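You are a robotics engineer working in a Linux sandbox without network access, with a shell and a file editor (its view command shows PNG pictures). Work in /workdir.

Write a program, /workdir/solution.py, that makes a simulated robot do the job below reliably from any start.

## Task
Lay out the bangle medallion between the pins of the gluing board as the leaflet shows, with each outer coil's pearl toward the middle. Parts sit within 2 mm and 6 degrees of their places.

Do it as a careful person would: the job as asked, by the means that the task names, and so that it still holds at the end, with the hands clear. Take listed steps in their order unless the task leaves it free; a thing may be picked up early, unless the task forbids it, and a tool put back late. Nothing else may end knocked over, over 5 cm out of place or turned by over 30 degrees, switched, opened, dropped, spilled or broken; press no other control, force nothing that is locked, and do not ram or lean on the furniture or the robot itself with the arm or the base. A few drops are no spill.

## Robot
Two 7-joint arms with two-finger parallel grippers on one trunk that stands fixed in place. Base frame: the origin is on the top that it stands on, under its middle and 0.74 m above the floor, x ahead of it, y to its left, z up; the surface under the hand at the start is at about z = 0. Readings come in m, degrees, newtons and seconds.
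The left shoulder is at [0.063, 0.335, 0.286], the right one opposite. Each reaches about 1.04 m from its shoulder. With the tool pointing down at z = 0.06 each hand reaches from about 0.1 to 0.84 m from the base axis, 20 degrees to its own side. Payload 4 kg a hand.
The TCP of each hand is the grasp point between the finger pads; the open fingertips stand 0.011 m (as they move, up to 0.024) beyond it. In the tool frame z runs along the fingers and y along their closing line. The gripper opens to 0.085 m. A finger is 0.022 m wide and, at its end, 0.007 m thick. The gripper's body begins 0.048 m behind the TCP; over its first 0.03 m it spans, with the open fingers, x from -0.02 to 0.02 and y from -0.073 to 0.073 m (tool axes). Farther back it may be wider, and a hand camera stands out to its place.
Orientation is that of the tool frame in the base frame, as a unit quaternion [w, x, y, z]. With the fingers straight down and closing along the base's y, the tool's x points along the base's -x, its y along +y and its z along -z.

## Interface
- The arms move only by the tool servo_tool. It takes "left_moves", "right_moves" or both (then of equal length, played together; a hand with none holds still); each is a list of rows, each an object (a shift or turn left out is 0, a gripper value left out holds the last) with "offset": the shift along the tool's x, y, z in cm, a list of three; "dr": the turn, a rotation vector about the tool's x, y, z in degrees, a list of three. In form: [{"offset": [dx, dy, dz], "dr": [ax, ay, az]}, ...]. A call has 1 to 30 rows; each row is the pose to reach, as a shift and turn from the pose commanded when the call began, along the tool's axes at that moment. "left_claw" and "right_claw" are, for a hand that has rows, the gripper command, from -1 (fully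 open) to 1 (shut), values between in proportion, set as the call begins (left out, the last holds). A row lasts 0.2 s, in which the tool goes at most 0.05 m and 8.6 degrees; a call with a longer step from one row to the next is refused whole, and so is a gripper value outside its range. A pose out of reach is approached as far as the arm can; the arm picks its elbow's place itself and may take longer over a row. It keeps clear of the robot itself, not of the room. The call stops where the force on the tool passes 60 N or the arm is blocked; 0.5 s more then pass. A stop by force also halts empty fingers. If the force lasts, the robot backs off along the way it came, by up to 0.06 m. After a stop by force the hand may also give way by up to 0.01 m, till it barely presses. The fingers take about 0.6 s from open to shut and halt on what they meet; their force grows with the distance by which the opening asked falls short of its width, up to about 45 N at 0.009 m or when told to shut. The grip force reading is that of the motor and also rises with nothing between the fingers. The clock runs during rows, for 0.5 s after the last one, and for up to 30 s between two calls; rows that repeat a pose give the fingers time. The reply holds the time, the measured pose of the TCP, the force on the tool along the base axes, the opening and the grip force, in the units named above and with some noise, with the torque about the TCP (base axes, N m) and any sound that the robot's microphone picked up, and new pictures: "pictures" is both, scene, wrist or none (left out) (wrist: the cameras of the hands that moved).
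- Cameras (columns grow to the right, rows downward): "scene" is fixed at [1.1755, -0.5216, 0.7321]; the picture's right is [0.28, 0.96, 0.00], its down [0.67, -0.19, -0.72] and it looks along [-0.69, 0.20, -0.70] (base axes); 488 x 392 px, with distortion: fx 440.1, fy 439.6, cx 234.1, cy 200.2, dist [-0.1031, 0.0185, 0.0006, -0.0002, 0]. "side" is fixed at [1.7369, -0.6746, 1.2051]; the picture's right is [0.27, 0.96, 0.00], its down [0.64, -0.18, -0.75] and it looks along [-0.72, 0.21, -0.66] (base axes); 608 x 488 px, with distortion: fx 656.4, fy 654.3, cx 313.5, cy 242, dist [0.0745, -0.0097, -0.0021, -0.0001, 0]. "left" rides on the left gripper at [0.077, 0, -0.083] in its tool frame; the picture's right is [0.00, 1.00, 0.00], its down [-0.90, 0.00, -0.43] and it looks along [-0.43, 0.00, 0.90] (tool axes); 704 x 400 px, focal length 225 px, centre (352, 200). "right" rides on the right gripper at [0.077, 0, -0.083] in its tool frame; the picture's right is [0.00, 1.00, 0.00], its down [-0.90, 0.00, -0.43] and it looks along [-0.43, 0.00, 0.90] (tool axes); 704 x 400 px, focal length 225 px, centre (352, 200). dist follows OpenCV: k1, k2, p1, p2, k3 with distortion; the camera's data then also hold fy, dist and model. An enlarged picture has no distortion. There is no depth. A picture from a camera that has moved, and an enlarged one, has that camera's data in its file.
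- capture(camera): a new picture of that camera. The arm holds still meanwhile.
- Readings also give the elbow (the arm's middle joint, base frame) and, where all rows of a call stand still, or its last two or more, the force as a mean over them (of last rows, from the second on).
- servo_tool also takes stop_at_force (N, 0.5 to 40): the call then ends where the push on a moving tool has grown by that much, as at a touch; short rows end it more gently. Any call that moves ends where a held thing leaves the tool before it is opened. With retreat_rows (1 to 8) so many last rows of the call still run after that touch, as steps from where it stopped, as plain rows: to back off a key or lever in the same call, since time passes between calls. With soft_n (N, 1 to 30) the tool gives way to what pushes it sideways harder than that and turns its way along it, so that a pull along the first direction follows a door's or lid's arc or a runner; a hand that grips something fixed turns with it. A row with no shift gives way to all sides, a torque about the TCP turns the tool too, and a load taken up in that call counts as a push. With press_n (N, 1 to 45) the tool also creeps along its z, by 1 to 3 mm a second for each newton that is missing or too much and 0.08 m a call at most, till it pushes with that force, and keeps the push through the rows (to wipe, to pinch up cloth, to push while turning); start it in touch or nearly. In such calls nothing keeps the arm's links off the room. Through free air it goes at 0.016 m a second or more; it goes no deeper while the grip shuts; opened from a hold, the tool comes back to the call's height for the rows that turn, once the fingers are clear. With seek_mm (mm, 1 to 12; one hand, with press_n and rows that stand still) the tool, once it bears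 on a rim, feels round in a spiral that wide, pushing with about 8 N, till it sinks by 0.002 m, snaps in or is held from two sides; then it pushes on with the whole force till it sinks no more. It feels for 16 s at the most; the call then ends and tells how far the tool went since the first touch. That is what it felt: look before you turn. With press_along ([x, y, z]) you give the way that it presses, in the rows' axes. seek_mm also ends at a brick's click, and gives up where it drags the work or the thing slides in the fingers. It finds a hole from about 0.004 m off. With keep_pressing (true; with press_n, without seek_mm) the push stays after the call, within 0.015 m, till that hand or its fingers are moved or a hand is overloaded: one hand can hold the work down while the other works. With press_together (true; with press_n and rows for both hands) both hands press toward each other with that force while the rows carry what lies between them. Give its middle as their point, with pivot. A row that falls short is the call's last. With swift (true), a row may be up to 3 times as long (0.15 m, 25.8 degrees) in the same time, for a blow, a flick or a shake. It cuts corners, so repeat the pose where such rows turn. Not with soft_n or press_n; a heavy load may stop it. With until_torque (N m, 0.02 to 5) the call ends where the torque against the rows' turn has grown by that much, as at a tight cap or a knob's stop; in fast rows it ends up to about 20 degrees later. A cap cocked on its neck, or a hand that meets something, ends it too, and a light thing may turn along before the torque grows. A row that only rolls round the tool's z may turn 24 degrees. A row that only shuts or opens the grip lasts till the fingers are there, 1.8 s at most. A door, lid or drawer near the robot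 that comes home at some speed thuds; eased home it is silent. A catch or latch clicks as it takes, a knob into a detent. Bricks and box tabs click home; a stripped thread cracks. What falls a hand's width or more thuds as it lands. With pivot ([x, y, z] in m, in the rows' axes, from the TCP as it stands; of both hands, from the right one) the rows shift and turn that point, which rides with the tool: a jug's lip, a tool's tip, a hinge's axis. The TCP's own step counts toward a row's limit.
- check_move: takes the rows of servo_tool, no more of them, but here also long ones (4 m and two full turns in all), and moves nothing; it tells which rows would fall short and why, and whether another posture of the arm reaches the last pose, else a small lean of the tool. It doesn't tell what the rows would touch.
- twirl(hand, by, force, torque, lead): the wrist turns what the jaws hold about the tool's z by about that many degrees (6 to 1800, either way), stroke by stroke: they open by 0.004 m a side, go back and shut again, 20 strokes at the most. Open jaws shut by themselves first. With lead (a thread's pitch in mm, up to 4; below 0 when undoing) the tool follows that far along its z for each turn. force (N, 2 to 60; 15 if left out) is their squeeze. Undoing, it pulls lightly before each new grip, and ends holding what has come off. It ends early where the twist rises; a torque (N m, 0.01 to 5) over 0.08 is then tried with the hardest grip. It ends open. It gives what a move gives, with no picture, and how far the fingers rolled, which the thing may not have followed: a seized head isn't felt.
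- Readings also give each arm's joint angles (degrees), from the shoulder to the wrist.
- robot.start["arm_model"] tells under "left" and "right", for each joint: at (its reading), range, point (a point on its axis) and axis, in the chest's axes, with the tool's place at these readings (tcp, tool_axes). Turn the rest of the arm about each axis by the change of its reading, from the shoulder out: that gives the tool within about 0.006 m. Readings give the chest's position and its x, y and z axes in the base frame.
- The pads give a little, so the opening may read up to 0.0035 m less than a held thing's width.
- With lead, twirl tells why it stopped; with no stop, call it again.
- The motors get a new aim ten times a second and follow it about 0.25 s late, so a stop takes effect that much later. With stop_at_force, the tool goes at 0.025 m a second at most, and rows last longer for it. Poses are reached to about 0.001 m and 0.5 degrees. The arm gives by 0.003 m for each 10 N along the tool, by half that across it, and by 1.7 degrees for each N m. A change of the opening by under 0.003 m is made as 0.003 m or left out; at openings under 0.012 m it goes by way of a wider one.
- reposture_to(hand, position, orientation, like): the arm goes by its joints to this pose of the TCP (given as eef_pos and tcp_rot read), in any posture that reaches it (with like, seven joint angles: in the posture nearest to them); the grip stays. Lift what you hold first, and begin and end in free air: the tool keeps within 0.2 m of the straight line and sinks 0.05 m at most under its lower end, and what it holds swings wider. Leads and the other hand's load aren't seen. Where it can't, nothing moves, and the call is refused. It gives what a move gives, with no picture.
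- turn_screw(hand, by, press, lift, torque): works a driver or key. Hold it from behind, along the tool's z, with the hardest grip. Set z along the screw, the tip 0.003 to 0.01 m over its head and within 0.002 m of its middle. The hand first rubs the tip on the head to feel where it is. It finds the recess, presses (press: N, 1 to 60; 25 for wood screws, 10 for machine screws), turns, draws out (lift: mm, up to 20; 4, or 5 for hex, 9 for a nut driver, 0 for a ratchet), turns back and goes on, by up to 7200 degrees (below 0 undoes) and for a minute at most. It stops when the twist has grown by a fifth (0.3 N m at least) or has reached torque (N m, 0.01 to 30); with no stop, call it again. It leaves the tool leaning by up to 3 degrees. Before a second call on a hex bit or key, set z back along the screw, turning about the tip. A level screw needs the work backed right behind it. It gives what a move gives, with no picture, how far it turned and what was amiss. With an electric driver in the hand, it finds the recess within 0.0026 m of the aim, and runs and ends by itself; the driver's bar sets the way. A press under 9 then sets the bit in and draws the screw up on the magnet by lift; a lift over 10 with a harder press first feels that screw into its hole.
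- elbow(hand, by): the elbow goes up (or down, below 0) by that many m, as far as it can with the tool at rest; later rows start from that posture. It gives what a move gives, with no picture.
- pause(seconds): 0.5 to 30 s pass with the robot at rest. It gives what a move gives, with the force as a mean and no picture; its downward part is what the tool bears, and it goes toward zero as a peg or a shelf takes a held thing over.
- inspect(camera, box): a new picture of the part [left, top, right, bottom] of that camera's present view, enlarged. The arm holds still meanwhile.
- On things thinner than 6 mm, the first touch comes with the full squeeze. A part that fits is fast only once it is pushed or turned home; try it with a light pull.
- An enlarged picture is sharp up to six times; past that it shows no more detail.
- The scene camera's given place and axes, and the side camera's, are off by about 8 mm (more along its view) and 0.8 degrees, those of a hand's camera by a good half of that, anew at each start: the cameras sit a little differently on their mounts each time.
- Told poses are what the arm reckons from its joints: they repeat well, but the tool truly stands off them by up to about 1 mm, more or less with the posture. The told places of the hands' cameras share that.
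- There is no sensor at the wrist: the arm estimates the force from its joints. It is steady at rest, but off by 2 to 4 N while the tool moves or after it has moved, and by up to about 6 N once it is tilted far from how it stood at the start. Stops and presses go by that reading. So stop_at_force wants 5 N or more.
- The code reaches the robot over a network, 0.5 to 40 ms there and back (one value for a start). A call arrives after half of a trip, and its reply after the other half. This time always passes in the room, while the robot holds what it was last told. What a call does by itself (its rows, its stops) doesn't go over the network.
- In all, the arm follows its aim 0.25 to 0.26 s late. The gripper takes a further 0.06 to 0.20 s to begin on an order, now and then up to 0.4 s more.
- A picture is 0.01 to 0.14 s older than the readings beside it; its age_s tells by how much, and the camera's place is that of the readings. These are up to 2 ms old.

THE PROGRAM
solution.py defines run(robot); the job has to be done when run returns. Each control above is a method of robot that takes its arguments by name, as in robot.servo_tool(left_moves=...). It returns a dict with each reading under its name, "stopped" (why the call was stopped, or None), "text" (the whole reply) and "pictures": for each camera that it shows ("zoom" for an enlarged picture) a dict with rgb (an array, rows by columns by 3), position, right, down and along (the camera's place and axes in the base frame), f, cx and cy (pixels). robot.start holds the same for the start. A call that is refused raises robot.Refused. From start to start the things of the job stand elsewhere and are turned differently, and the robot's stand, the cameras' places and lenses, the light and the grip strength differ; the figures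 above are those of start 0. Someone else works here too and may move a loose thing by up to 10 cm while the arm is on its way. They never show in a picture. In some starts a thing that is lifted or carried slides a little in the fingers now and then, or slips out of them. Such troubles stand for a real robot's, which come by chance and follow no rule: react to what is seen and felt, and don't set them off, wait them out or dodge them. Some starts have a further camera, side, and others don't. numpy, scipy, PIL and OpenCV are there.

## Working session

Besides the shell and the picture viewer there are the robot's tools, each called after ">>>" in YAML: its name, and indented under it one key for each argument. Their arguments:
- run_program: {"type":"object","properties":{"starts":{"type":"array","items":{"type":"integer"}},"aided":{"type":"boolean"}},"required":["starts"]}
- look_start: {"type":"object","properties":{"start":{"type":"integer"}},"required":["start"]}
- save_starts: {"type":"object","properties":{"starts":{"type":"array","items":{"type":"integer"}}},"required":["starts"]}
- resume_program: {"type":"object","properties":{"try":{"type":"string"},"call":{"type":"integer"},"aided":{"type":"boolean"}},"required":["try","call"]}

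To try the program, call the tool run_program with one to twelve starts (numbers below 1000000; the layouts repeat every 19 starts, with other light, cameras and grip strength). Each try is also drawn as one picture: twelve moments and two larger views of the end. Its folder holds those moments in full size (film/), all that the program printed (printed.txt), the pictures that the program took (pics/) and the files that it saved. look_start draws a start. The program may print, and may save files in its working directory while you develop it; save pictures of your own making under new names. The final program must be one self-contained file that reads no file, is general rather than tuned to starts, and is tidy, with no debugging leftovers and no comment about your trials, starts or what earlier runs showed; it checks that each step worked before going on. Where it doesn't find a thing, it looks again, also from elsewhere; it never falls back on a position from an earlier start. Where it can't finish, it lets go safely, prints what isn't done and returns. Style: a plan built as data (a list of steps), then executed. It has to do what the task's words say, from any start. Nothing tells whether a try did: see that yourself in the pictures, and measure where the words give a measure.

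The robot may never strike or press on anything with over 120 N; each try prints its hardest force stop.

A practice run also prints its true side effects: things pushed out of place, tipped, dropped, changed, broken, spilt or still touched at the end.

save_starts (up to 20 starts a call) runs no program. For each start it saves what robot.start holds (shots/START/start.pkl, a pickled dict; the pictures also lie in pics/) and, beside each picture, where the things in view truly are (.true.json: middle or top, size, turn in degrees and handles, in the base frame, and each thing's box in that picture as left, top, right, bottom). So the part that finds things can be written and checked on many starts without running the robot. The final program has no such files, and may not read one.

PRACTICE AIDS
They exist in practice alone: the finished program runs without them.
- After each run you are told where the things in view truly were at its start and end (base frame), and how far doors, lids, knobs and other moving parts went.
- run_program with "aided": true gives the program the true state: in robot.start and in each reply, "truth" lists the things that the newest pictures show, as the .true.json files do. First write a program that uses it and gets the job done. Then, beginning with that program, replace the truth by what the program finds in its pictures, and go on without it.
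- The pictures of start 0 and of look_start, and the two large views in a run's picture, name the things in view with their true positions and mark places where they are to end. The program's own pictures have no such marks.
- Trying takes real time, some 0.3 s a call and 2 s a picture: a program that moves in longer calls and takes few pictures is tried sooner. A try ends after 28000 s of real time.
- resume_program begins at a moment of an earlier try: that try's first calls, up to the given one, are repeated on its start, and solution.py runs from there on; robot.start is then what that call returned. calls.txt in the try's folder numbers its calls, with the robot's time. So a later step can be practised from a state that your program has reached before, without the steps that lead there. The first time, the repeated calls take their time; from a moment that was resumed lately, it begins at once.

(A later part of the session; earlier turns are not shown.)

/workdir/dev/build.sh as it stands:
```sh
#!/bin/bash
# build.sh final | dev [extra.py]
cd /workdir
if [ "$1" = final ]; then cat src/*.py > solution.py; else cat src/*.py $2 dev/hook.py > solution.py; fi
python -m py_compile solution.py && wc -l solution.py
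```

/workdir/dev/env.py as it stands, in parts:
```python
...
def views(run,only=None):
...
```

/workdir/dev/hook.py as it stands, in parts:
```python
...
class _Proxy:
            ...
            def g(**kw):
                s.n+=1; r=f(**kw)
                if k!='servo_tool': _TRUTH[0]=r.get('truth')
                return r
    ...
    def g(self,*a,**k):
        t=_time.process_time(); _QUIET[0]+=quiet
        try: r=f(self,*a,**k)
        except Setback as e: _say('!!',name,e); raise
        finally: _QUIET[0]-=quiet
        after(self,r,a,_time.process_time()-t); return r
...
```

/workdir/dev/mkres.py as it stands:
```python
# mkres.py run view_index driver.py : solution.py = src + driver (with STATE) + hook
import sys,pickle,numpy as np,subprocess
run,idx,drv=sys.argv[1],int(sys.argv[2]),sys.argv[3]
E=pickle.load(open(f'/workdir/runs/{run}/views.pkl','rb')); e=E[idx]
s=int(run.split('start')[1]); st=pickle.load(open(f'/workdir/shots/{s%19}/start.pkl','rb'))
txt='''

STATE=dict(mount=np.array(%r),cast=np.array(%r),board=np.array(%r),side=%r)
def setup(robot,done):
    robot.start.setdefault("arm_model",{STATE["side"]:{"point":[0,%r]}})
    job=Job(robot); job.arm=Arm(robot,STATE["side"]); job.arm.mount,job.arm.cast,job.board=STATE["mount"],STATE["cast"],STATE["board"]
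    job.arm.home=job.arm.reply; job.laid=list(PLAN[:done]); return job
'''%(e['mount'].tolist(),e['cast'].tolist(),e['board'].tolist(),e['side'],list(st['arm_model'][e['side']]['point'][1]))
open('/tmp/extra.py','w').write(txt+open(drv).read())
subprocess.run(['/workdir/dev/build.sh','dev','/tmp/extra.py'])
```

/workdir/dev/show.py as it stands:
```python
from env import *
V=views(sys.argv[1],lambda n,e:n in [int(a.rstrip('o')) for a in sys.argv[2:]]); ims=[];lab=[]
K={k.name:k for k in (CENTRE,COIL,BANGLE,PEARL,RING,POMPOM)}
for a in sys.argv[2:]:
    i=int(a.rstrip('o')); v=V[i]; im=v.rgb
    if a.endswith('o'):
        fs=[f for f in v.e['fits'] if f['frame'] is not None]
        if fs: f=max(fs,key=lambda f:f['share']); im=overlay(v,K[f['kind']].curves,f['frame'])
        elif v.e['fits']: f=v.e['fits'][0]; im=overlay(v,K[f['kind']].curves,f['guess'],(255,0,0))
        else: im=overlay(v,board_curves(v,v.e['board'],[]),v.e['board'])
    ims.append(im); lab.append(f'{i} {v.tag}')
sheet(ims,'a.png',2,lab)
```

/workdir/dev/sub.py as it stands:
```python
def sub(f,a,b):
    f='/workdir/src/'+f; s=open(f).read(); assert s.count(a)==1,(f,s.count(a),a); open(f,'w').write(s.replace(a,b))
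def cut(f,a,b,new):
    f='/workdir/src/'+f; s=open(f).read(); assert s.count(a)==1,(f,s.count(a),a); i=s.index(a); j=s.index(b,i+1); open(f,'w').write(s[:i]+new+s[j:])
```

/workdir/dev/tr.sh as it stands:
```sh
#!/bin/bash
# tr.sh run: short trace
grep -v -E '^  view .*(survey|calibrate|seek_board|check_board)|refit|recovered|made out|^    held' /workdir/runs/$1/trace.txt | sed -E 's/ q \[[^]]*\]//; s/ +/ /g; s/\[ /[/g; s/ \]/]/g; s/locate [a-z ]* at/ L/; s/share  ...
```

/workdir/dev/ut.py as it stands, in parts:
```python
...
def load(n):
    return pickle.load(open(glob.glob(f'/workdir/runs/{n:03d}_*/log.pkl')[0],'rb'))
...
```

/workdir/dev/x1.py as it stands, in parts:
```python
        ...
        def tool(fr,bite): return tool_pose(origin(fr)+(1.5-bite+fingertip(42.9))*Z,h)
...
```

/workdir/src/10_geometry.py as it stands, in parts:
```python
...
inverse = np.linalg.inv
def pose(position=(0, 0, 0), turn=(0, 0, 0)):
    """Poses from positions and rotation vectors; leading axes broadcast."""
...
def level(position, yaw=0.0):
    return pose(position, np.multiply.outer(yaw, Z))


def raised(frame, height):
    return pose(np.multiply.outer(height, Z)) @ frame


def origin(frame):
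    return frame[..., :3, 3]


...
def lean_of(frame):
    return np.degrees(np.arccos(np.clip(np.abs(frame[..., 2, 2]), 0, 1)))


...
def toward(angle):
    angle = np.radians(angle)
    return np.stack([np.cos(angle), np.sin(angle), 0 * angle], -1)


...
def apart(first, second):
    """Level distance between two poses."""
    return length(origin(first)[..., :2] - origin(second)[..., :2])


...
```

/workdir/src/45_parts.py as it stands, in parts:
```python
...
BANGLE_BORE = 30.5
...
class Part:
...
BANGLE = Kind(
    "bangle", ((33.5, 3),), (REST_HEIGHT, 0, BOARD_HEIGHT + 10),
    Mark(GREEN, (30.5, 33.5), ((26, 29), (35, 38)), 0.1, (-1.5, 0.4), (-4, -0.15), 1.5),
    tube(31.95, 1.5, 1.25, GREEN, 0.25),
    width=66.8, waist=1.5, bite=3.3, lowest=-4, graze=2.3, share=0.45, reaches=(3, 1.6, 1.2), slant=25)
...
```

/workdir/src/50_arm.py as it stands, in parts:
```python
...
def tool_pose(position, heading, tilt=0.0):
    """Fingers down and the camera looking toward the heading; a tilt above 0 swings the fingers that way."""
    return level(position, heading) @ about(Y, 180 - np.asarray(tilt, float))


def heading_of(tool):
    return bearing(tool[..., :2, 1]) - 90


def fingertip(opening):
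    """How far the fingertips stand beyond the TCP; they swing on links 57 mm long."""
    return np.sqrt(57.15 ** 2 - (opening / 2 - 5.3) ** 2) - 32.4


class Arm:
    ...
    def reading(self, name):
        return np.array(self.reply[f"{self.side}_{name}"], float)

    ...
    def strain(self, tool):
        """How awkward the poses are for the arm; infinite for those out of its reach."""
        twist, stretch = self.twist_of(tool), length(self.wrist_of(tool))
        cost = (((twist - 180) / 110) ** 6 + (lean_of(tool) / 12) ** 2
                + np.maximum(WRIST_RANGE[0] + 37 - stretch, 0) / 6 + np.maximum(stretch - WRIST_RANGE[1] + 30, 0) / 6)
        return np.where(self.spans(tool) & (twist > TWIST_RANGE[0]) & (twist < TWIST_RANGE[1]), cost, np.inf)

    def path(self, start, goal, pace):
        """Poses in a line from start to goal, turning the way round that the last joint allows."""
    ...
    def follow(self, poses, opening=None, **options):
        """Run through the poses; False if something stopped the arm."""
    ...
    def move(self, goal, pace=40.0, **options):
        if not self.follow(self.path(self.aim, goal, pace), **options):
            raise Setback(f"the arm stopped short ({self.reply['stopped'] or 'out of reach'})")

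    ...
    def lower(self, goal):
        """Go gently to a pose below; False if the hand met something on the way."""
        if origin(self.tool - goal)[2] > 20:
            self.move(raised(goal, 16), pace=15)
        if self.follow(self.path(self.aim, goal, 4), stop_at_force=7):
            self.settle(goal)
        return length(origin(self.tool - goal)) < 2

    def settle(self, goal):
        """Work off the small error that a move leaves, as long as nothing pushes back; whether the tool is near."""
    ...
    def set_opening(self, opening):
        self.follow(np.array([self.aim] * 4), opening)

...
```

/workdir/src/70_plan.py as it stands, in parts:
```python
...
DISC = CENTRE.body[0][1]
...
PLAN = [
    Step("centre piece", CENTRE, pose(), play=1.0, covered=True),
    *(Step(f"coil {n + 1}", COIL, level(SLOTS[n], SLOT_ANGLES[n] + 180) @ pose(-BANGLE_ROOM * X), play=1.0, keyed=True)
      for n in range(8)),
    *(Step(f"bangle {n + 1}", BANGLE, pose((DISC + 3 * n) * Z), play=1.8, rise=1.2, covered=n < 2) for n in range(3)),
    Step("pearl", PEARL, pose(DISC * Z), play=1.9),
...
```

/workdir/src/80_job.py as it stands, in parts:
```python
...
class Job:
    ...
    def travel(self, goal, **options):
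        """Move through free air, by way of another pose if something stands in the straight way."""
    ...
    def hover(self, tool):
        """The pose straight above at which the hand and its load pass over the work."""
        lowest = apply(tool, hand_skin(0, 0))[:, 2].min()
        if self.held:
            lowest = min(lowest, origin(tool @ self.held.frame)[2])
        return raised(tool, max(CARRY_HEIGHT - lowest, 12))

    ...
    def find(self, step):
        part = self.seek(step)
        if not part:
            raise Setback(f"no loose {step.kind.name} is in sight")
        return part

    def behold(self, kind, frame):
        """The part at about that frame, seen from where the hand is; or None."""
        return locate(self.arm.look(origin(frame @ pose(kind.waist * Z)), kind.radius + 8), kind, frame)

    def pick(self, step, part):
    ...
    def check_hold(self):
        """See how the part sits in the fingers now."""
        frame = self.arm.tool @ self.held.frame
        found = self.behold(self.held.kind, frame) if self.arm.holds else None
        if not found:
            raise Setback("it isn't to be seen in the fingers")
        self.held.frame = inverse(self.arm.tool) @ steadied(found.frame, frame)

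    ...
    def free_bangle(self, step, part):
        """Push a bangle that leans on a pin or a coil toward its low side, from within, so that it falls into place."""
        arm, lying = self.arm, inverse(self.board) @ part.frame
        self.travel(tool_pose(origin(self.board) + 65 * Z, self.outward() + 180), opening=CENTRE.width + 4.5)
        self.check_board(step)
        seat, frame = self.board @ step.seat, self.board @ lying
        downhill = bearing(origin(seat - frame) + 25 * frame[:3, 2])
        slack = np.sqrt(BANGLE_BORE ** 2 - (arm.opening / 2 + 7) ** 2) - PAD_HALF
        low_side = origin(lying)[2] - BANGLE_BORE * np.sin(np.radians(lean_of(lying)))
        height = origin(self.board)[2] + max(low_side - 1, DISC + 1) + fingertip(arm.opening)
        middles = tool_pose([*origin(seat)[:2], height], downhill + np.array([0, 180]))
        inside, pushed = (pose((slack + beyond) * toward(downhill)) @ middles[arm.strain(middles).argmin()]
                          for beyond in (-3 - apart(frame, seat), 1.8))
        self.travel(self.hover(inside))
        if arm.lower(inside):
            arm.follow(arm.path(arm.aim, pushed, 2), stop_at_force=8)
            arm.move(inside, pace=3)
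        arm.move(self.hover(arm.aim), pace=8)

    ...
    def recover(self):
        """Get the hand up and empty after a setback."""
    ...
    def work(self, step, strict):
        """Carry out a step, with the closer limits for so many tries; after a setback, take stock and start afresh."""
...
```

>>> resume_program:
  try: "021_start22"
  call: 259
  aided: true

```text
start 22: the program ran to its end; ended at 587 s after 335 calls; force stops 0; side effects: none; picture: runs/025_start22/film.png
truly, at the start (base frame, m): pink centre piece middle [0.46, -0.265, 0.006], turned 142.0 degrees; pearl coil middle [0.683, -0.399, 0.005], turned -58.0 degrees; pearl coil middle [0.717, -0.478, 0.005], turned -163.0 degrees; pearl coil middle [0.608, -0.501, 0.005], turned -153.0 degrees; pearl coil middle [0.652, -0.467, 0.005], turned -60.0 degrees; pearl coil middle [0.571, -0.574, 0.005], turned 91.0 degrees; pearl coil middle [0.683, -0.597, 0.005], turned -111.0 degrees; pearl coil middle [0.528, -0.621, 0.005], turned 153.0 degrees; pearl coil middle [0.658, -0.653, 0.005], turned 32.0 degrees; thin bangle middle [0.384, -0.176, 0.018], turned 135.0 degrees; thin bangle middle [0.315, -0.245, 0.018], turned 135.0 degrees; thin bangle middle [0.246, -0.315, 0.018], turned 135.0 degrees; loose pearl middle [0.414, -0.347, 0.017], turned 132.0 degrees; hanging ring middle [0.341, -0.418, 0.004], turned 139.0 degrees; tight pompom middle [0.581, -0.293, 0.017], turned -172.0 degrees; medallion leaflet middle [0.291, -0.598, 0.133], turned 133.0 degrees
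truly, at the end (base frame, m): pink centre piece middle [0.496, -0.451, 0.024], turned 119.0 degrees; pearl coil middle [0.545, -0.452, 0.023], turned 3.0 degrees; pearl coil middle [0.532, -0.416, 0.023], turned 44.0 degrees; pearl coil middle [0.496, -0.499, 0.023], turned -89.0 degrees; pearl coil middle [0.531, -0.485, 0.023], turned -44.0 degrees; pearl coil middle [0.462, -0.486, 0.023], turned -137.0 degrees; pearl coil middle [0.462, -0.417, 0.024], turned 137.0 degrees; pearl coil middle [0.498, -0.402, 0.023], turned 90.0 degrees; pearl coil middle [0.447, -0.451, 0.023], turned 180.0 degrees; thin bangle middle [0.384, -0.176, 0.018], turned 135.0 degrees; thin bangle middle [0.318, -0.247, 0.018], turned 136.0 degrees; thin bangle middle [0.246, -0.315, 0.018], turned 135.0 degrees; loose pearl middle [0.414, -0.347, 0.017], turned 132.0 degrees; hanging ring middle [0.341, -0.418, 0.004], turned 139.0 degrees; tight pompom middle [0.581, -0.293, 0.017], turned -172.0 degrees; bangle rest middle [0.315, -0.245, 0.008], turned 135.0 degrees
room 0.7 op 66.9/19>68.0 lean 0.7 tl 1 shift [ -0.2  -3.6 -13.9]
room 4 op 66.4/18>71.7 lean 0.0 tl 5 shift [  3.    2.7 -14.6]
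room 18 op 66.4/19>85.1 lean 0.0 tl 5 shift [  2.    2.9 -14.7]
room 2 op 66.1/17>69.2 lean 0.1 tl 0 shift [ -0.1   3.4 -13.9]
room 0.7 op 65.5/18>68.0 lean 0.0 tl 0 shift [  0.1   0.3 -13.7]
room 4 op 66.4/17>71.7 lean 0.6 tl 5 shift [  2.3   3.3 -13.6]
room 18 op 66.1/17>85.1 lean 0.3 tl 0 shift [  1.1   4.6 -14.6]
room 2 op 66.1/18>69.2 lean 0.0 tl 0 shift [  0.8  -1.4 -15. ]
room 0.7 op 66.4/19>68.3 lean 0.7 tl 5 shift [  0.5   2.  -13.6]
room 4 op 66.1/18>71.1 lean 0.2 tl 0 shift [  0.3  -1.1 -14.5]
room 18 op 66.4/18>85.1 lean 0.1 tl 5 shift [  2.6   3.3 -14.5]
room 2 op 66.1/17>69.2 lean 0.2 tl 0 shift [  0.7   2.4 -14. ]
room 0.7 op 66.1/18>68.0 lean 0.4 tl 0 shift [  0.3  -1.1 -14.8]
room 4 op 66.1/18>71.1 lean 0.2 tl 5 shift [  1.2   2.7 -14.2]
room 18 op 66.4/19>85.1 lean 0.5 tl 0 shift [  0.6   3.4 -14.1]
room 2 op 66.1/19>69.2 lean 0.5 tl 0 shift [  0.3   1.6 -14.4]
room 0.7 op 65.5/18>68.0 lean 0.6 tl 0 shift [  0.2  -0.3 -14.3]
room 4 op 66.4/18>71.7 lean 0.0 tl 5 shift [  1.2  -0.4 -14.8]
room 18 op 66.4/19>85.1 lean 0.7 tl 5 shift [  1.1   0.6 -14.1]
room 2 op 66.4/18>68.3 lean 0.5 tl 5 shift [ -1.   -1.8 -14.6]
room 0.7 op 66.4/18>67.2 lean 0.6 tl 5 shift [  1.4   0.4 -14.2]
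room 4 op 66.4/18>71.7 lean 0.2 tl 5 shift [ -1.4  -2.4 -14.1]
room 18 op 66.1/19>85.1 lean 0.0 tl 5 shift [  1.7   2.5 -14.5]
room 2 op 66.1/18>69.2 lean 0.4 tl 0 shift [  0.4   3.3 -14.4]
real 179 s, 73 pictures
```

```bash
cd /workdir; cat > dev/x2.py <<'E'
def run(robot):
    job=setup(robot,9); arm=job.arm; step=PLAN[9]
    job.loose=[Part(BANGLE,level(p),traced=True) for p in ([315,-245,16],[384,-176,16])]
    part=job.find(step); home=origin(part.frame).copy()
    for n in range(24):
        room=(-0.8,-0.3,0.2)[n%3]
        job.grips=[]
        try:
            job.pick(step,part)
            goal=pose(np.r_[(home-origin(part.frame))[:2],14])@job.grips[-1]
            arm.move(raised(goal,6),pace=10); arm.move(goal,pace=4); arm.settle(goal)
            job.check_hold(); before=arm.tool@job.held.frame; op=arm.opening; gf=arm.reading('gripper_force')
            arm.set_opening(66.8+room); job.held=None
            mid=(arm.opening,arm.reading('gripper_force')); g=job.behold(BANGLE,before)
            arm.set_opening(66.8+room+3.1)
            f=job.behold(BANGLE,level([*origin(before)[:2],16]))
            T=level((0,0,0),heading_of(arm.tool))
            print('room',room,'op %.1f/%.0f>%.1f/%.1f>%.1f'%(op,gf,*mid,arm.opening),'tl %.0f'%(lean_of(arm.tool)),'mid',g and ((inverse(T)[:3,:3]@origin(g.frame-before)).round(1),round(lean_of(g.frame))),'shift',f and (inverse(T)[:3,:3]@origin(f.frame-before)).round(1))
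            part=Part(BANGLE,f.frame if f else before,traced=True); job.loose.append(part)
            arm.move(job.hover(arm.aim),pace=8)
        except Setback as e:
            print(e); job.recover(); part=job.find(step)
E
cd dev;  python mkres.py 021_start22 80 x2.py
```

```text
1543 solution.py
```

>>> resume_program:
  try: "021_start22"
  call: 259
  aided: true

```text
start 22: the program ran to its end; ended at 620 s after 381 calls; force stops 0; side effects: none; picture: runs/026_start22/film.png
truly, at the start (base frame, m): pink centre piece middle [0.46, -0.265, 0.006], turned 142.0 degrees; pearl coil middle [0.683, -0.399, 0.005], turned -58.0 degrees; pearl coil middle [0.717, -0.478, 0.005], turned -163.0 degrees; pearl coil middle [0.608, -0.501, 0.005], turned -153.0 degrees; pearl coil middle [0.652, -0.467, 0.005], turned -60.0 degrees; pearl coil middle [0.571, -0.574, 0.005], turned 91.0 degrees; pearl coil middle [0.683, -0.597, 0.005], turned -111.0 degrees; pearl coil middle [0.528, -0.621, 0.005], turned 153.0 degrees; pearl coil middle [0.658, -0.653, 0.005], turned 32.0 degrees; thin bangle middle [0.384, -0.176, 0.018], turned 135.0 degrees; thin bangle middle [0.315, -0.245, 0.018], turned 135.0 degrees; thin bangle middle [0.246, -0.315, 0.018], turned 135.0 degrees; loose pearl middle [0.414, -0.347, 0.017], turned 132.0 degrees; hanging ring middle [0.341, -0.418, 0.004], turned 139.0 degrees; tight pompom middle [0.581, -0.293, 0.017], turned -172.0 degrees; medallion leaflet middle [0.291, -0.598, 0.133], turned 133.0 degrees
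truly, at the end (base frame, m): pink centre piece middle [0.496, -0.451, 0.024], turned 119.0 degrees; pearl coil middle [0.545, -0.452, 0.023], turned 3.0 degrees; pearl coil middle [0.532, -0.416, 0.023], turned 44.0 degrees; pearl coil middle [0.496, -0.499, 0.023], turned -89.0 degrees; pearl coil middle [0.531, -0.485, 0.023], turned -44.0 degrees; pearl coil middle [0.462, -0.486, 0.023], turned -137.0 degrees; pearl coil middle [0.462, -0.417, 0.024], turned 137.0 degrees; pearl coil middle [0.498, -0.402, 0.023], turned 90.0 degrees; pearl coil middle [0.447, -0.451, 0.023], turned 180.0 degrees; thin bangle middle [0.384, -0.176, 0.018], turned 135.0 degrees; thin bangle middle [0.312, -0.242, 0.018], turned 132.0 degrees; thin bangle middle [0.246, -0.315, 0.018], turned 135.0 degrees; loose pearl middle [0.414, -0.347, 0.017], turned 132.0 degrees; hanging ring middle [0.341, -0.418, 0.004], turned 139.0 degrees; tight pompom middle [0.581, -0.293, 0.017], turned -172.0 degrees; bangle rest middle [0.315, -0.245, 0.008], turned 135.0 degrees
 66.9/18>66.1/0.1>69.2 tl 0 mid (array([ -0.6,  -2.6, -13.8]), 0) shift [ -0.6  -2.7 -13.8]
room -0.3 op 66.4/18>66.4/0.1>69.7 tl 5 mid (array([ -1.4,  -2.7, -14.5]), 0) shift [ -1.6  -2.7 -14.4]
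room 0.2 op 66.4/18>67.5/0.1>70.3 tl 5 mid (array([  0.3,   0.1, -13.6]), 0) shift [  0.3   0.1 -13.6]
room -0.8 op 66.1/19>66.1/0.0>69.2 tl 5 mid (array([  1.5,   2.2, -14.4]), 0) shift [  1.7   2.4 -14.7]
room -0.3 op 66.4/18>66.4/0.0>69.7 tl 0 mid (array([  0.7,  -1.1, -14.5]), 0) shift [  0.7  -1.  -14.4]
room 0.2 op 66.1/18>67.2/0.1>70.3 tl 5 mid (array([ -0.9,  -0.7, -14.6]), 1) shift [ -1.3  -0.6 -14.2]
room -0.8 op 66.4/19>66.4/0.0>69.7 tl 0 mid (array([  1. ,  -0.8, -14.1]), 0) shift [  0.8  -0.7 -13.9]
room -0.3 op 66.1/18>66.4/0.0>69.7 tl 5 mid (array([ -0.5,   0.7, -13.9]), 0) shift [ -0.3   0.7 -14.1]
room 0.2 op 66.1/17>67.2/0.0>70.0 tl 0 mid (array([  1.1,   5.7, -14.5]), 0) shift [  1.1   5.7 -14.4]
room -0.8 op 66.1/19>66.1/0.1>69.2 tl 0 mid (array([  0.3,  -0.8, -14.8]), 0) shift [  0.1  -0.7 -14.7]
room -0.3 op 66.4/18>66.4/0.1>69.7 tl 5 mid (array([  1.7,   2.9, -14.1]), 0) shift [  1.5   2.9 -13.9]
room 0.2 op 66.1/18>67.2/0.0>70.0 tl 0 mid (array([  1.3,   4.1, -14.3]), 1) shift [  1.3   4.  -14.4]
room -0.8 op 66.1/19>66.1/0.0>69.2 tl 0 mid (array([ -0.9,  -3.3, -13.4]), 0) shift [ -0.9  -3.3 -13.2]
room -0.3 op 66.4/18>66.4/0.0>69.7 tl 5 mid (array([  0.5,   0.3, -14.4]), 0) shift [  0.3   0.2 -14.2]
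room 0.2 op 66.4/18>67.5/0.0>70.8 tl 5 mid (array([  0.9,   2.2, -14.7]), 0) shift [  0.8   2.2 -14.6]
room -0.8 op 65.5/18>66.1/0.1>68.9 tl 0 mid (array([  0.2,   0.3, -14.6]), 0) shift [  0.3   0.5 -14.6]
room -0.3 op 66.4/19>66.9/0.0>69.7 tl 5 mid (array([ -1. ,  -1.6, -14.4]), 0) shift [ -0.9  -1.6 -14.5]
room 0.2 op 66.4/18>66.9/0.1>70.8 tl 5 mid (array([ -0. ,   0.5, -14.2]), 0) shift [ -0.1   0.5 -14.2]
room -0.8 op 65.5/18>66.1/0.0>68.9 tl 0 mid (array([  0.5,   2.3, -15.2]), 1) shift [  0.5   2.4 -15. ]
room -0.3 op 66.1/18>67.2/0.1>70.0 tl 0 mid (array([  2.7,   4. , -14. ]), 0) shift [  2.8   4.1 -14. ]
room 0.2 op 66.1/19>67.2/0.1>70.0 tl 1 mid (array([ -0. ,  -2.5, -14. ]), 0) shift [ -0.1  -2.5 -13.9]
room -0.8 op 66.9/19>66.1/0.0>70.0 tl 5 mid (array([  0.5,   0.6, -14.9]), 1) shift [  0.2   0.6 -14.4]
room -0.3 op 66.4/19>66.4/0.1>69.7 tl 0 mid (array([  1.4,   3.8, -14.4]), 0) shift [  1.6   3.9 -14.5]
room 0.2 op 66.4/18>67.2/0.2>70.3 tl 0 mid (array([ -0.5,  -4. , -13.8]), 0) shift [ -0.5  -4.1 -13.6]
real 192 s, 97 pictures
```

```bash
cd /workdir; for r in 022 023 024; do echo == $r; cat runs/${r}_start22/printed.txt | cut -c1-200; done; W=170 dev/tr.sh 024_start22 | tail -40
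```

```text
== 022
lower False [ 315.66 -245.24   15.52]
40 39.5 0.1 [ 0.1 -0.3  0.7]
46 45.6 0.6 [-0.2  1.1  3.6]
50 49.6 0.3 [-0.2  0.6  2.3]
held [-0.91  0.21 24.68]
49.6 0.1
Traceback (most recent call last):
  File "solution.py", line 1544, in run
    try: _run(_Proxy(robot))
         ~~~~^^^^^^^^^^^^^^^
  File "solution.py", line 1438, in run
    job.check_hold(); print('held',origin(job.held.frame),turn_of(job.held.frame))
    ~~~~~~~~~~~~~~^^
  File "solution.py", line 1504, in g
    try: r=f(self,*a,**k)
           ~^^^^^^^^^^^^^
  File "solution.py", line 1213, in check_hold
    raise Setback("it isn't to be seen in the fingers")
<run_path>.Setback: it isn't to be seen in the fingers

real 5 s, 2 pictures
== 023
lower True [ 315.72 -245.39   15.76]
40 40.9 0.1 [ 0.1 -0.8  0.9]
46 45.1 0.0 [ 0.  -0.7  0.7]
50 51.2 0.2 [ 0.  -0.8  0.9]
held [ 0.24  0.37 21.54]
51.2 0.1
Traceback (most recent call last):
  File "solution.py", line 1544, in run
    try: _run(_Proxy(robot))
         ~~~~^^^^^^^^^^^^^^^
  File "solution.py", line 1438, in run
    job.check_hold(); print('held',origin(job.held.frame),turn_of(job.held.frame))
    ~~~~~~~~~~~~~~^^
  File "solution.py", line 1504, in g
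    try: r=f(self,*a,**k)
           ~^^^^^^^^^^^^^
  File "solution.py", line 1213, in check_hold
    raise Setback("it isn't to be seen in the fingers")
<run_path>.Setback: it isn't to be seen in the fingers

real 6 s, 2 pictures
== 024
lower True [ 315.65 -245.54   15.71]
46 45.1 0.1 [0.5 0.1 0.2]
50 51.2 0.1 [ 0.4 -0.1  0. ]
held [-0.22 -0.15 21.69]
51.2 0.0
held [ 0.13  0.43 20.66] [166.11 -69.04   0.36]
held [-0.07  0.13 20.32] 0.1621981543108546
tip -0.7022896462933836
lower True [ 1.15 -0.36  1.38] [0.4 0.2 7.3]
held [-0.67  1.83 19.36] 7.551675940610275
miss [ 0.43 -0.06  0.09] 0.00010124689971122166
lower True [ 384.37 -175.72   15.56]
47 46.5 0.0 [-0.9 -0.1  0.6]
held [ 0.3  -0.3  20.94]
46.5 0.0
held [ 0.09  0.24 20.53] [-166.33   68.51    0.18]
held [ 0.03  0.52 20.12] 0.00047145934257864815
tip -1.738604228238266
lower True [ 0.18 -0.3  -0.23] [-0.5 -0.5 -0.8]
held [-0.01  0.03 20.26] 0.16218763039098133
miss [-0.12  0.25  0.26] 0.0001361200110593861
real 26 s, 19 pictures
 view 0 down c2 t267 p[315 -252.7 82.4] h-80 tw262 lean0 F [-0.9 0.5 0.9] op 85.1/0
  L [315.3 -244.9 14.7] yaw 0.0 lean 0.0 moved [0.3 0.1 -1.3] 0.0 0.95/171 T d[0.3 0.1] z-1
 view 1 run c4 t271 p[315.5 -245.9 72.2] h135 tw116 lean0 F [0.7 0.7 0.7] op 33.6/0
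  L [315.6 -245.5 15.7] yaw 0.0 lean 0.0 moved [0.3 -0.6 1] -0.0 0.83/149 T d[0.6 -0.5] z-0
 lower True err [-0 -0.3 0.4] F [0.3 -0.1 0.1]
 view 2 run c9 t276 p[315.6 -245.8 37.4] h135 tw115 lean0 F [0.5 0.1 0.2] op 45.1/0
 view 3 run c11 t277 p[315.6 -245.8 37.4] h135 tw115 lean0 F [0.4 -0.1 0] op 51.2/0
 view 4 hold c13 t278 p[315.9 -245.6 73] h135 tw116 lean0 F [0.4 0.7 0] op 51.2/0
  L [315.8 -246 52.3] yaw 0.0 lean 0.1 moved [-0.2 -0.7 1] -0.0 0.67/120 T d[0.8 0] z-1
 board [497.3 -450.88 18] -134.97 0.56/134
 view 6 hold c16 t281 p[497.3 -450.3 71.9] h135 tw150 lean0 F [-0.5 0.3 0.1] op 51.2/0
  L [497.2 -450.4 51.6] yaw -0.0 lean 0.2 moved [0.1 0.5 0.4] -0.0 0.69/125 T d[0.2 -0.4] z-0
 lower True err [1.1 -0.4 1.4] F [0.4 0.2 7.3]
 view 7 hold c25 t289 p[498.5 -451.2 42.3] h135 tw150 lean0 F [0.4 0.2 7.3] op 50.7/0
  L [496.9 -452 22.9] yaw 0.3 lean 7.6 moved [-1.6 -0.8 0.9] 0.2 0.61/109 T d[0.9 0] z5 tilt 7
 board [497.39 -451.55 17.84] -134.98 0.54/129
 view 9 run c29 t292 p[496.7 -451 69.5] h135 tw150 lean0 F [0 0.2 0] op 35.3/0
  L [497 -451.8 19.1] yaw -135.0 lean 0.0 moved [-0.3 -0.3 0.1] -0.0 0.71/127 T d[1 -0.8] z0
 view 10 down c31 t294 p[376.2 -175.6 81.8] h180 tw153 lean0 F [-0.6 0.8 0.4] op 85.1/0
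  L [384.1 -174.9 15.9] yaw 0.0 lean 0.0 moved [0.1 1.1 -0.1] 0.0 0.97/174 T d[0.1 1.1] z-0
 view 11 run c33 t296 p[384.3 -174.8 71.8] h135 tw109 lean0 F [-0.4 0.1 0.9] op 33.6/0
  L [384.4 -175.7 15.6] yaw 0.0 lean 0.0 moved [0.2 -0.9 -0.4] -0.0 0.83/150 T d[0.4 0.3] z-0
 lower True err [-0.4 0 -0.4] F [-1.1 -0.3 0.9]
 view 12 run c38 t301 p[384 -175.7 36.5] h135 tw109 lean0 F [-0.9 -0.1 0.6] op 46.5/0
 view 13 hold c40 t302 p[384.6 -176.1 73.3] h135 tw109 lean0 F [0 0.2 -0.4] op 46.5/0
  L [384.4 -176.4 52.8] yaw -0.0 lean 0.0 moved [-0.5 -0.2 0.4] -0.0 0.68/122 T d[0.4 -0.4] z-0
 board [496.91 -451.11 17.87] -134.98 0.55/132
 view 15 hold c43 t305 p[497.2 -451.3 72.1] h135 tw150 lean0 F [0.1 -0.3 0.2] op 46.5/0
  L [496.8 -451.7 52] yaw -0.2 lean 0.0 moved [-0.2 -0.1 0.4] -0.0 0.69/125 T d[0.8 -0.7] z-0
 lower True err [0.2 -0.3 -0.2] F [-0.5 -0.5 -0.8]
 view 16 hold c48 t309 p[497.5 -451 44.4] h135 tw150 lean0 F [-0.5 -0.5 -0.8] op 46.5/0
  L [497.4 -451.1 24.1] yaw 0.0 lean 0.2 moved [0.3 0.4 -0.1] 0.0 0.53/95 T d[0.4 -0.1] z0
 board [497.52 -451.1 18.02] -134.97 0.55/132
 view 18 run c52 t312 p[497.6 -451 72.9] h135 tw150 lean0 F [-0.2 -0.4 1] op 36.4/0
  L [497.8 -451.2 22.5] yaw -135.0 lean 0.0 moved [0.3 -0.1 0.3] -0.0 0.66/118 T d[0.8 -0.2] z0
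```

```bash
cd /workdir; awk '/== bangle 3/{p=1} p{print} /== pearl/{exit}' runs/021_start22/trace.txt | sed -E 's/ q \[[^]]*\]//; s/ +/ /g' | cut -c1-170 | head -70
```

```text
== bangle 3
 view 99 look_down_at c317 t317 p[ 376.1 -178.2 83.1] h-160 tw173 lean0 wr370 F [0.3 1.1 1. ] op 85.1/0
 locate bangle at [ 384.1 -175.5 15.4] yaw 0.0 lean 0.0 moved [ 0.8 0.6 -0.6] 0.0 share 0.98/176 TRUTH d[0.1 0.5] z-1
 made out [ 384.11 -175.46 15.36 -0. -0. 0. ] cpu 0.3
 grip p[ 384.1 -175.5 30.9] h-160 tw174 lean0 wr366 op 79.8 held [ 0. 0. 15.6] cpu 0.3
 view 100 pick c319 t319 p[ 384.3 -176.1 72.7] h-160 tw174 lean0 wr375 F [-0.8 -0.3 0.5] op 80.1/0
 locate bangle at [ 384.1 -175.4 15.6] yaw -0.0 lean 0.0 moved [0. 0.1 0.3] -0.0 share 0.92/165 TRUTH d[0.1 0.6] z-0
 lower True err [ 0.3 0.3 -0.6] F [ 0.1 -0.6 0.3]
 picked op 66.9/18 [-0.7 0.1 16. ]
 view 101 check_board c325 t327 p[ 498. -451.3 72.5] h155 tw170 lean0 wr461 F [-0.6 -0.2 0.1] op 66.9/19
 board [ 497.87 -451.24 17.72] -135.02 share 0.65/175
 view 102 check_hold c326 t327 p[ 498.1 -451.3 72.9] h155 tw170 lean0 wr462 F [-0.6 -0.2 0.1] op 66.9/19
 locate bangle at [ 498.8 -452. 58.3] yaw -44.9 lean 2.1 moved [ 1.4 -0.9 1.8] 0.0 share 0.94/169 TRUTH d[0.8 0. ] z1 tilt 2
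 held [ 0.8 0.4 14.6]
 lower True err [ 0.4 -0. -0.1] F [-0.7 -0.2 0.4]
 view 103 check_hold c329 t329 p[ 497.6 -451.1 50.5] h155 tw171 lean2 wr460 F [-0.7 -0.2 0.4] op 66.9/19
 locate bangle at [ 498.2 -451. 36.4] yaw -45.0 lean 0.2 moved [-0.1 0.3 0.5] -0.0 share 0.93/167 TRUTH d[1.2 0. ] z0
 held [ 0.6 0.1 14.1]
 view 104 check_board c332 t332 p[ 497.4 -450.8 73. ] h155 tw171 lean2 wr464 F [ 0.5 0.8 -0.1] op 70.8/0
 board [ 497.31 -450.87 17.51] -135.00 share 0.75/181
 view 105 attempt c333 t332 p[ 497.4 -450.8 72.9] h155 tw171 lean2 wr464 F [ 0.5 0.8 -0.1] op 70.8/0
 locate bangle at [ 499.3 -447.8 26.8] yaw -135.0 lean 5.8 moved [2. 3.1 2.1] -0.0 share 0.89/160 TRUTH d[0.3 0.2] z4 tilt 6
 seated bangle 3 False [-3.6 -0.8 2.1] lean 5.8 
 view 106 look_down_at c335 t333 p[ 491.2 -448.8 91.6] h160 tw175 lean0 wr461 F [-0.8 -0.1 0.2] op 85.1/0
 locate bangle at [ 499.5 -447.9 26.9] yaw -135.1 lean 5.5 moved [1.7 3.3 2. ] -0.0 share 0.87/156 TRUTH d[0.5 0.1] z4 tilt 6
 locate bangle at [ 499.6 -448. 27. ] yaw -0.1 lean 5.7 moved [ 1.7 3.2 -1. ] -0.1 share 0.87/156 TRUTH d[0.6 0. ] z4 tilt 6
 made out [ 499.54 -447.94 26.89 5.89 3.83 -134.89] cpu 0.4
 view 107 check_board c336 t333 p[ 491.2 -448.8 91.4] h160 tw175 lean0 wr461 F [-0.8 -0.1 0.2] op 85.1/0
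 board [ 497.51 -451.05 18.01] -134.96 share 0.71/193
 seated bangle 3 False [-3.6 -0.8 1.7] lean 5.5 
 view 108 check_board c338 t335 p[ 497.5 -451.2 83.1] h165 tw180 lean0 wr466 F [-0.3 0.8 -0.1] op 33.6/0
 board [ 497.36 -450.97 17.76] -134.97 share 0.68/187
 lower True err [ 0.1 -0.1 0.2] F [-0.7 0.9 1.1]
 view 109 check_board c348 t346 p[ 495.9 -452.8 71.9] h-124 tw251 lean0 wr461 F [-0.8 0.8 0.2] op 33.6/0
 board [ 496.53 -452.06 17.44] -135.03 share 0.69/156
 view 110 attempt c349 t346 p[ 495.9 -452.8 71.9] h-124 tw251 lean0 wr461 F [-0.8 0.8 0.2] op 33.6/0
 locate bangle at [ 498.4 -450.3 27.4] yaw -135.0 lean 5.3 moved [1.9 1.8 2.8] -0.0 share 0.72/129 TRUTH d[0.4 0.7] z4 tilt 5
 seated bangle 3 False [-2.6 0.1 2.8] lean 5.3 
 view 111 look_down_at c351 t347 p[ 494.7 -453.4 93.1] h-130 tw245 lean0 wr465 F [-0.2 -0.2 0.2] op 85.1/0
 locate bangle at [ 498.2 -450.8 27.8] yaw -135.0 lean 7.9 moved [-1.3 -2.8 0.9] 0.0 share 0.80/144 TRUTH d[0.2 0.2] z5 tilt 5
 locate bangle at [ 498.7 -450.1 27.7] yaw -0.1 lean 5.4 moved [-0.8 -2.1 -0.3] -0.1 share 0.86/155 TRUTH d[0.7 0.9] z5 tilt 5
 made out [ 498.7 -450.08 27.74 3.76 -3.81 -0. ] cpu 0.5
 view 112 check_board c352 t347 p[ 494.7 -453.3 93.1] h-130 tw245 lean0 wr465 F [-0.2 -0.2 0.2] op 85.1/0
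 board [ 496.66 -451.94 17.61] -135.01 share 0.82/168
 seated bangle 3 False [-2.8 0.1 2.9] lean 5.4 
 view 113 check_board c354 t350 p[ 496.8 -453. 82.8] h165 tw180 lean0 wr465 F [0.4 0. 0.7] op 34.4/0
 board [ 496.69 -452.3 17.94] -134.96 share 0.68/187
 lower True err [-0.1 0.4 -0.6] F [-1. 0.8 1.1]
 view 114 check_board c361 t358 p[ 495.4 -454.1 72.2] h-137 tw238 lean0 wr462 F [-0.6 0.4 0.4] op 34.4/0
 board [ 496.45 -452.43 17.74] -135.03 share 0.65/148
 view 115 attempt c362 t358 p[ 495.4 -454.1 72.2] h-137 tw238 lean0 wr462 F [-0.6 0.4 0.4] op 34.4/0
 locate bangle at [ 497.8 -451.3 26.1] yaw -135.0 lean 0.0 moved [1.4 1.2 1.1] 0.0 share 0.66/119 TRUTH d[ 0.8 -0.3] z3 tilt 5
 seated bangle 3 False [-1.8 0.2 1.1] lean 0.0 
 view 116 look_down_at c364 t359 p[ 492.2 -455.1 93.8] h-140 tw235 lean0 wr464 F [ 0.2 -0.5 0. ] op 85.1/0
 locate bangle at [ 497.3 -451.6 27.6] yaw -0.3 lean 7.4 moved [-1.4 -1.5 -0.1] -0.1 share 0.83/150 TRUTH d[ 0.3 -0.6] z5 tilt 5
 locate bangle at [ 497.3 -451.6 27.7] yaw -0.2 lean 7.5 moved [-1.4 -1.5 -0.3] -0.2 share 0.84/151 TRUTH d[ 0.3 -0.6] z5 tilt 5
 made out [ 497.32 -451.61 27.67 5.78 -4.77 0. ] cpu 0.5
 view 117 check_board c365 t359 p[ 492.2 -455. 93.7] h-140 tw235 lean0 wr464 F [ 0.2 -0.5 0. ] op 85.1/0
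 board [ 496.09 -452.66 17.86] -135.02 share 0.82/164
 seated bangle 3 False [-1.6 0.1 2.6] lean 7.5 
 view 118 check_board c367 t362 p[ 495.9 -452.5 82.8] h165 tw180 lean0 wr464 F [ 1.2 0. -0.1] op 34.4/0
 board [ 496.34 -452.8 17.88] -134.93 share 0.68/186
 lower True err [ 0.2 -0.3 0.5] F [-0.3 -0.3 1. ]
 view 119 check_board c375 t370 p[ 493.5 -455.9 71.9] h-133 tw243 lean0 wr460 F [-0.2 1.2 0. ] op 34.4/0
 board [ 495.8 -452.91 17.82] -135.02 share 0.73/166
 view 120 attempt c376 t370 p[ 493.6 -455.8 71.9] h-133 tw243 lean0 wr461 F [-0.2 1.2 0. ] op 34.4/0
 locate bangle at [ 497. -451.8 26.1] yaw -135.0 lean 0.0 moved [1.2 1.1 1.1] -0.0 share 0.71/127 TRUTH d[0. 0.2] z3 tilt 5
 seated bangle 3 True [-1.7 0.1 1.1] lean 0.0 
== pearl
```

```bash
cd /workdir/dev; python show.py 021_start22 98 106 111 116; python - <<'E'
import pickle
E=pickle.load(open('/workdir/runs/021_start22/views.pkl','rb'))
for i in (98,106,111,116,120):
    print(i,[(t['centre'],t['tilt'],t['foot_top_z']) for t in E[i]['truth'] if 'thin bangle' in t['name']])
E
```

```text
98 [([0.384, -0.176, 0.018], 0, [0.016, 0.019]), ([0.496, -0.45, 0.021], 0, [0.019, 0.022]), ([0.496, -0.451, 0.024], 0, [0.022, 0.025])]
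106 [([0.499, -0.448, 0.029], 6, [0.023, 0.036]), ([0.496, -0.45, 0.021], 0, [0.019, 0.022]), ([0.496, -0.451, 0.024], 0, [0.022, 0.025])]
111 [([0.498, -0.451, 0.029], 5, [0.023, 0.035]), ([0.495, -0.452, 0.021], 0, [0.019, 0.022]), ([0.495, -0.453, 0.024], 0, [0.022, 0.025])]
116 [([0.497, -0.451, 0.029], 5, [0.023, 0.034]), ([0.495, -0.452, 0.02], 0, [0.019, 0.022]), ([0.495, -0.454, 0.023], 0, [0.022, 0.025])]
120 [([0.497, -0.452, 0.028], 5, [0.023, 0.034]), ([0.494, -0.453, 0.021], 0, [0.019, 0.022]), ([0.494, -0.454, 0.024], 0, [0.022, 0.025])]
```

View /workdir/dev/a.png

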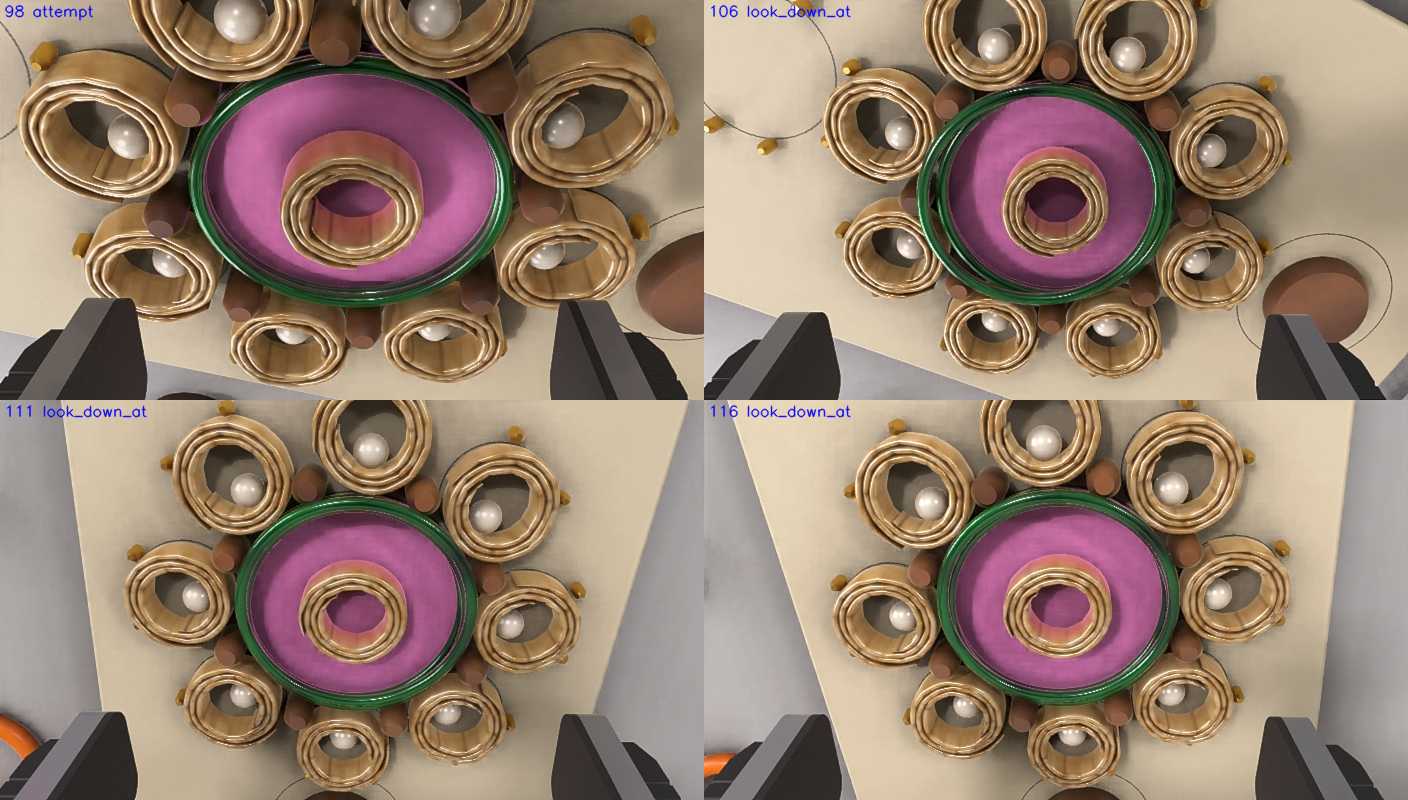

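```bash
cd /workdir/dev; cat > e.py <<'E'
from sub import *
sub('80_job.py','''        low_side = origin(lying)[2] - BANGLE_BORE * np.sin(np.radians(lean_of(lying)))
        height = origin(self.board)[2] + max(low_side - 1, DISC + 1) + fingertip(arm.opening)
        middles = tool_pose([*origin(seat)[:2], height], downhill + np.array([0, 180]))
        inside, pushed = (pose((slack + beyond) * toward(downhill)) @ middles[arm.strain(middles).argmin()]
                          for beyond in (-3 - apart(frame, seat), 1.8))
        self.travel(self.hover(inside))
        if arm.lower(inside):
            arm.follow(arm.path(arm.aim, pushed, 2), stop_at_force=8)
            arm.move(inside, pace=3)
''','''        middles = tool_pose(origin(self.board) + (DISC + 1 + fingertip(arm.opening)) * Z, downhill + np.array([0, 180]))
        shift, climb = apart(frame, seat), max(origin(step.seat)[2] - DISC - 1, 0)
        inside, touching, pushed = (
            pose((slack + beyond) * toward(downhill) + rise * Z) @ middles[arm.strain(middles).argmin()]
            for beyond, rise in ((-3 - shift, 0), (-shift, 0), (1.8, climb)))
        self.travel(self.hover(inside))
        if arm.lower(inside):
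            arm.follow(np.vstack([arm.path(arm.aim, touching, 2), arm.path(touching, pushed, 2)]), stop_at_force=8)
            arm.move(raised(inside, climb), pace=3)
''')
E
python e.py; cat > x3.py <<'E'
def run(robot):
    job=setup(robot,11); arm=job.arm; step=PLAN[11]
    job.loose=[Part(BANGLE,job.board@step.seat,traced=True)]
    job.work(step,3)
E
python mkres.py 021_start22 105 x3.py
```

```text
1525 solution.py
```

>>> resume_program:
  try: "021_start22"
  call: 333
  aided: true

```text
start 22: the program ran to its end; ended at 363 s after 36 calls; force stops 0; side effects: none; picture: runs/027_start22/film.png
truly, at the start (base frame, m): pink centre piece middle [0.46, -0.265, 0.006], turned 142.0 degrees; pearl coil middle [0.683, -0.399, 0.005], turned -58.0 degrees; pearl coil middle [0.717, -0.478, 0.005], turned -163.0 degrees; pearl coil middle [0.608, -0.501, 0.005], turned -153.0 degrees; pearl coil middle [0.652, -0.467, 0.005], turned -60.0 degrees; pearl coil middle [0.571, -0.574, 0.005], turned 91.0 degrees; pearl coil middle [0.683, -0.597, 0.005], turned -111.0 degrees; pearl coil middle [0.528, -0.621, 0.005], turned 153.0 degrees; pearl coil middle [0.658, -0.653, 0.005], turned 32.0 degrees; thin bangle middle [0.384, -0.176, 0.018], turned 135.0 degrees; thin bangle middle [0.315, -0.245, 0.018], turned 135.0 degrees; thin bangle middle [0.246, -0.315, 0.018], turned 135.0 degrees; loose pearl middle [0.414, -0.347, 0.017], turned 132.0 degrees; hanging ring middle [0.341, -0.418, 0.004], turned 139.0 degrees; tight pompom middle [0.581, -0.293, 0.017], turned -172.0 degrees; medallion leaflet middle [0.291, -0.598, 0.133], turned 133.0 degrees
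truly, at the end (base frame, m): pink centre piece middle [0.496, -0.451, 0.024], turned 120.0 degrees; pearl coil middle [0.545, -0.452, 0.023], turned 3.0 degrees; pearl coil middle [0.532, -0.416, 0.023], turned 44.0 degrees; pearl coil middle [0.496, -0.5, 0.023], turned -89.0 degrees; pearl coil middle [0.531, -0.485, 0.023], turned -44.0 degrees; pearl coil middle [0.462, -0.486, 0.023], turned -137.0 degrees; pearl coil middle [0.462, -0.416, 0.023], turned 137.0 degrees; pearl coil middle [0.498, -0.402, 0.023], turned 89.0 degrees; pearl coil middle [0.447, -0.451, 0.023], turned 180.0 degrees; thin bangle middle [0.496, -0.45, 0.027], turned 91.0 degrees; thin bangle middle [0.496, -0.45, 0.021], turned 99.0 degrees; thin bangle middle [0.496, -0.452, 0.024], turned 92.0 degrees; loose pearl middle [0.414, -0.347, 0.017], turned 132.0 degrees; hanging ring middle [0.341, -0.418, 0.004], turned 139.0 degrees; tight pompom middle [0.581, -0.293, 0.017], turned -172.0 degrees; gluing board middle [0.497, -0.451, 0.016], turned 135.0 degrees
bangle 3: it doesn't lie on its seat yet.
bangle 3: it doesn't lie on its seat yet.
bangle 3: it doesn't lie on its seat yet.
real 21 s, 17 pictures
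```

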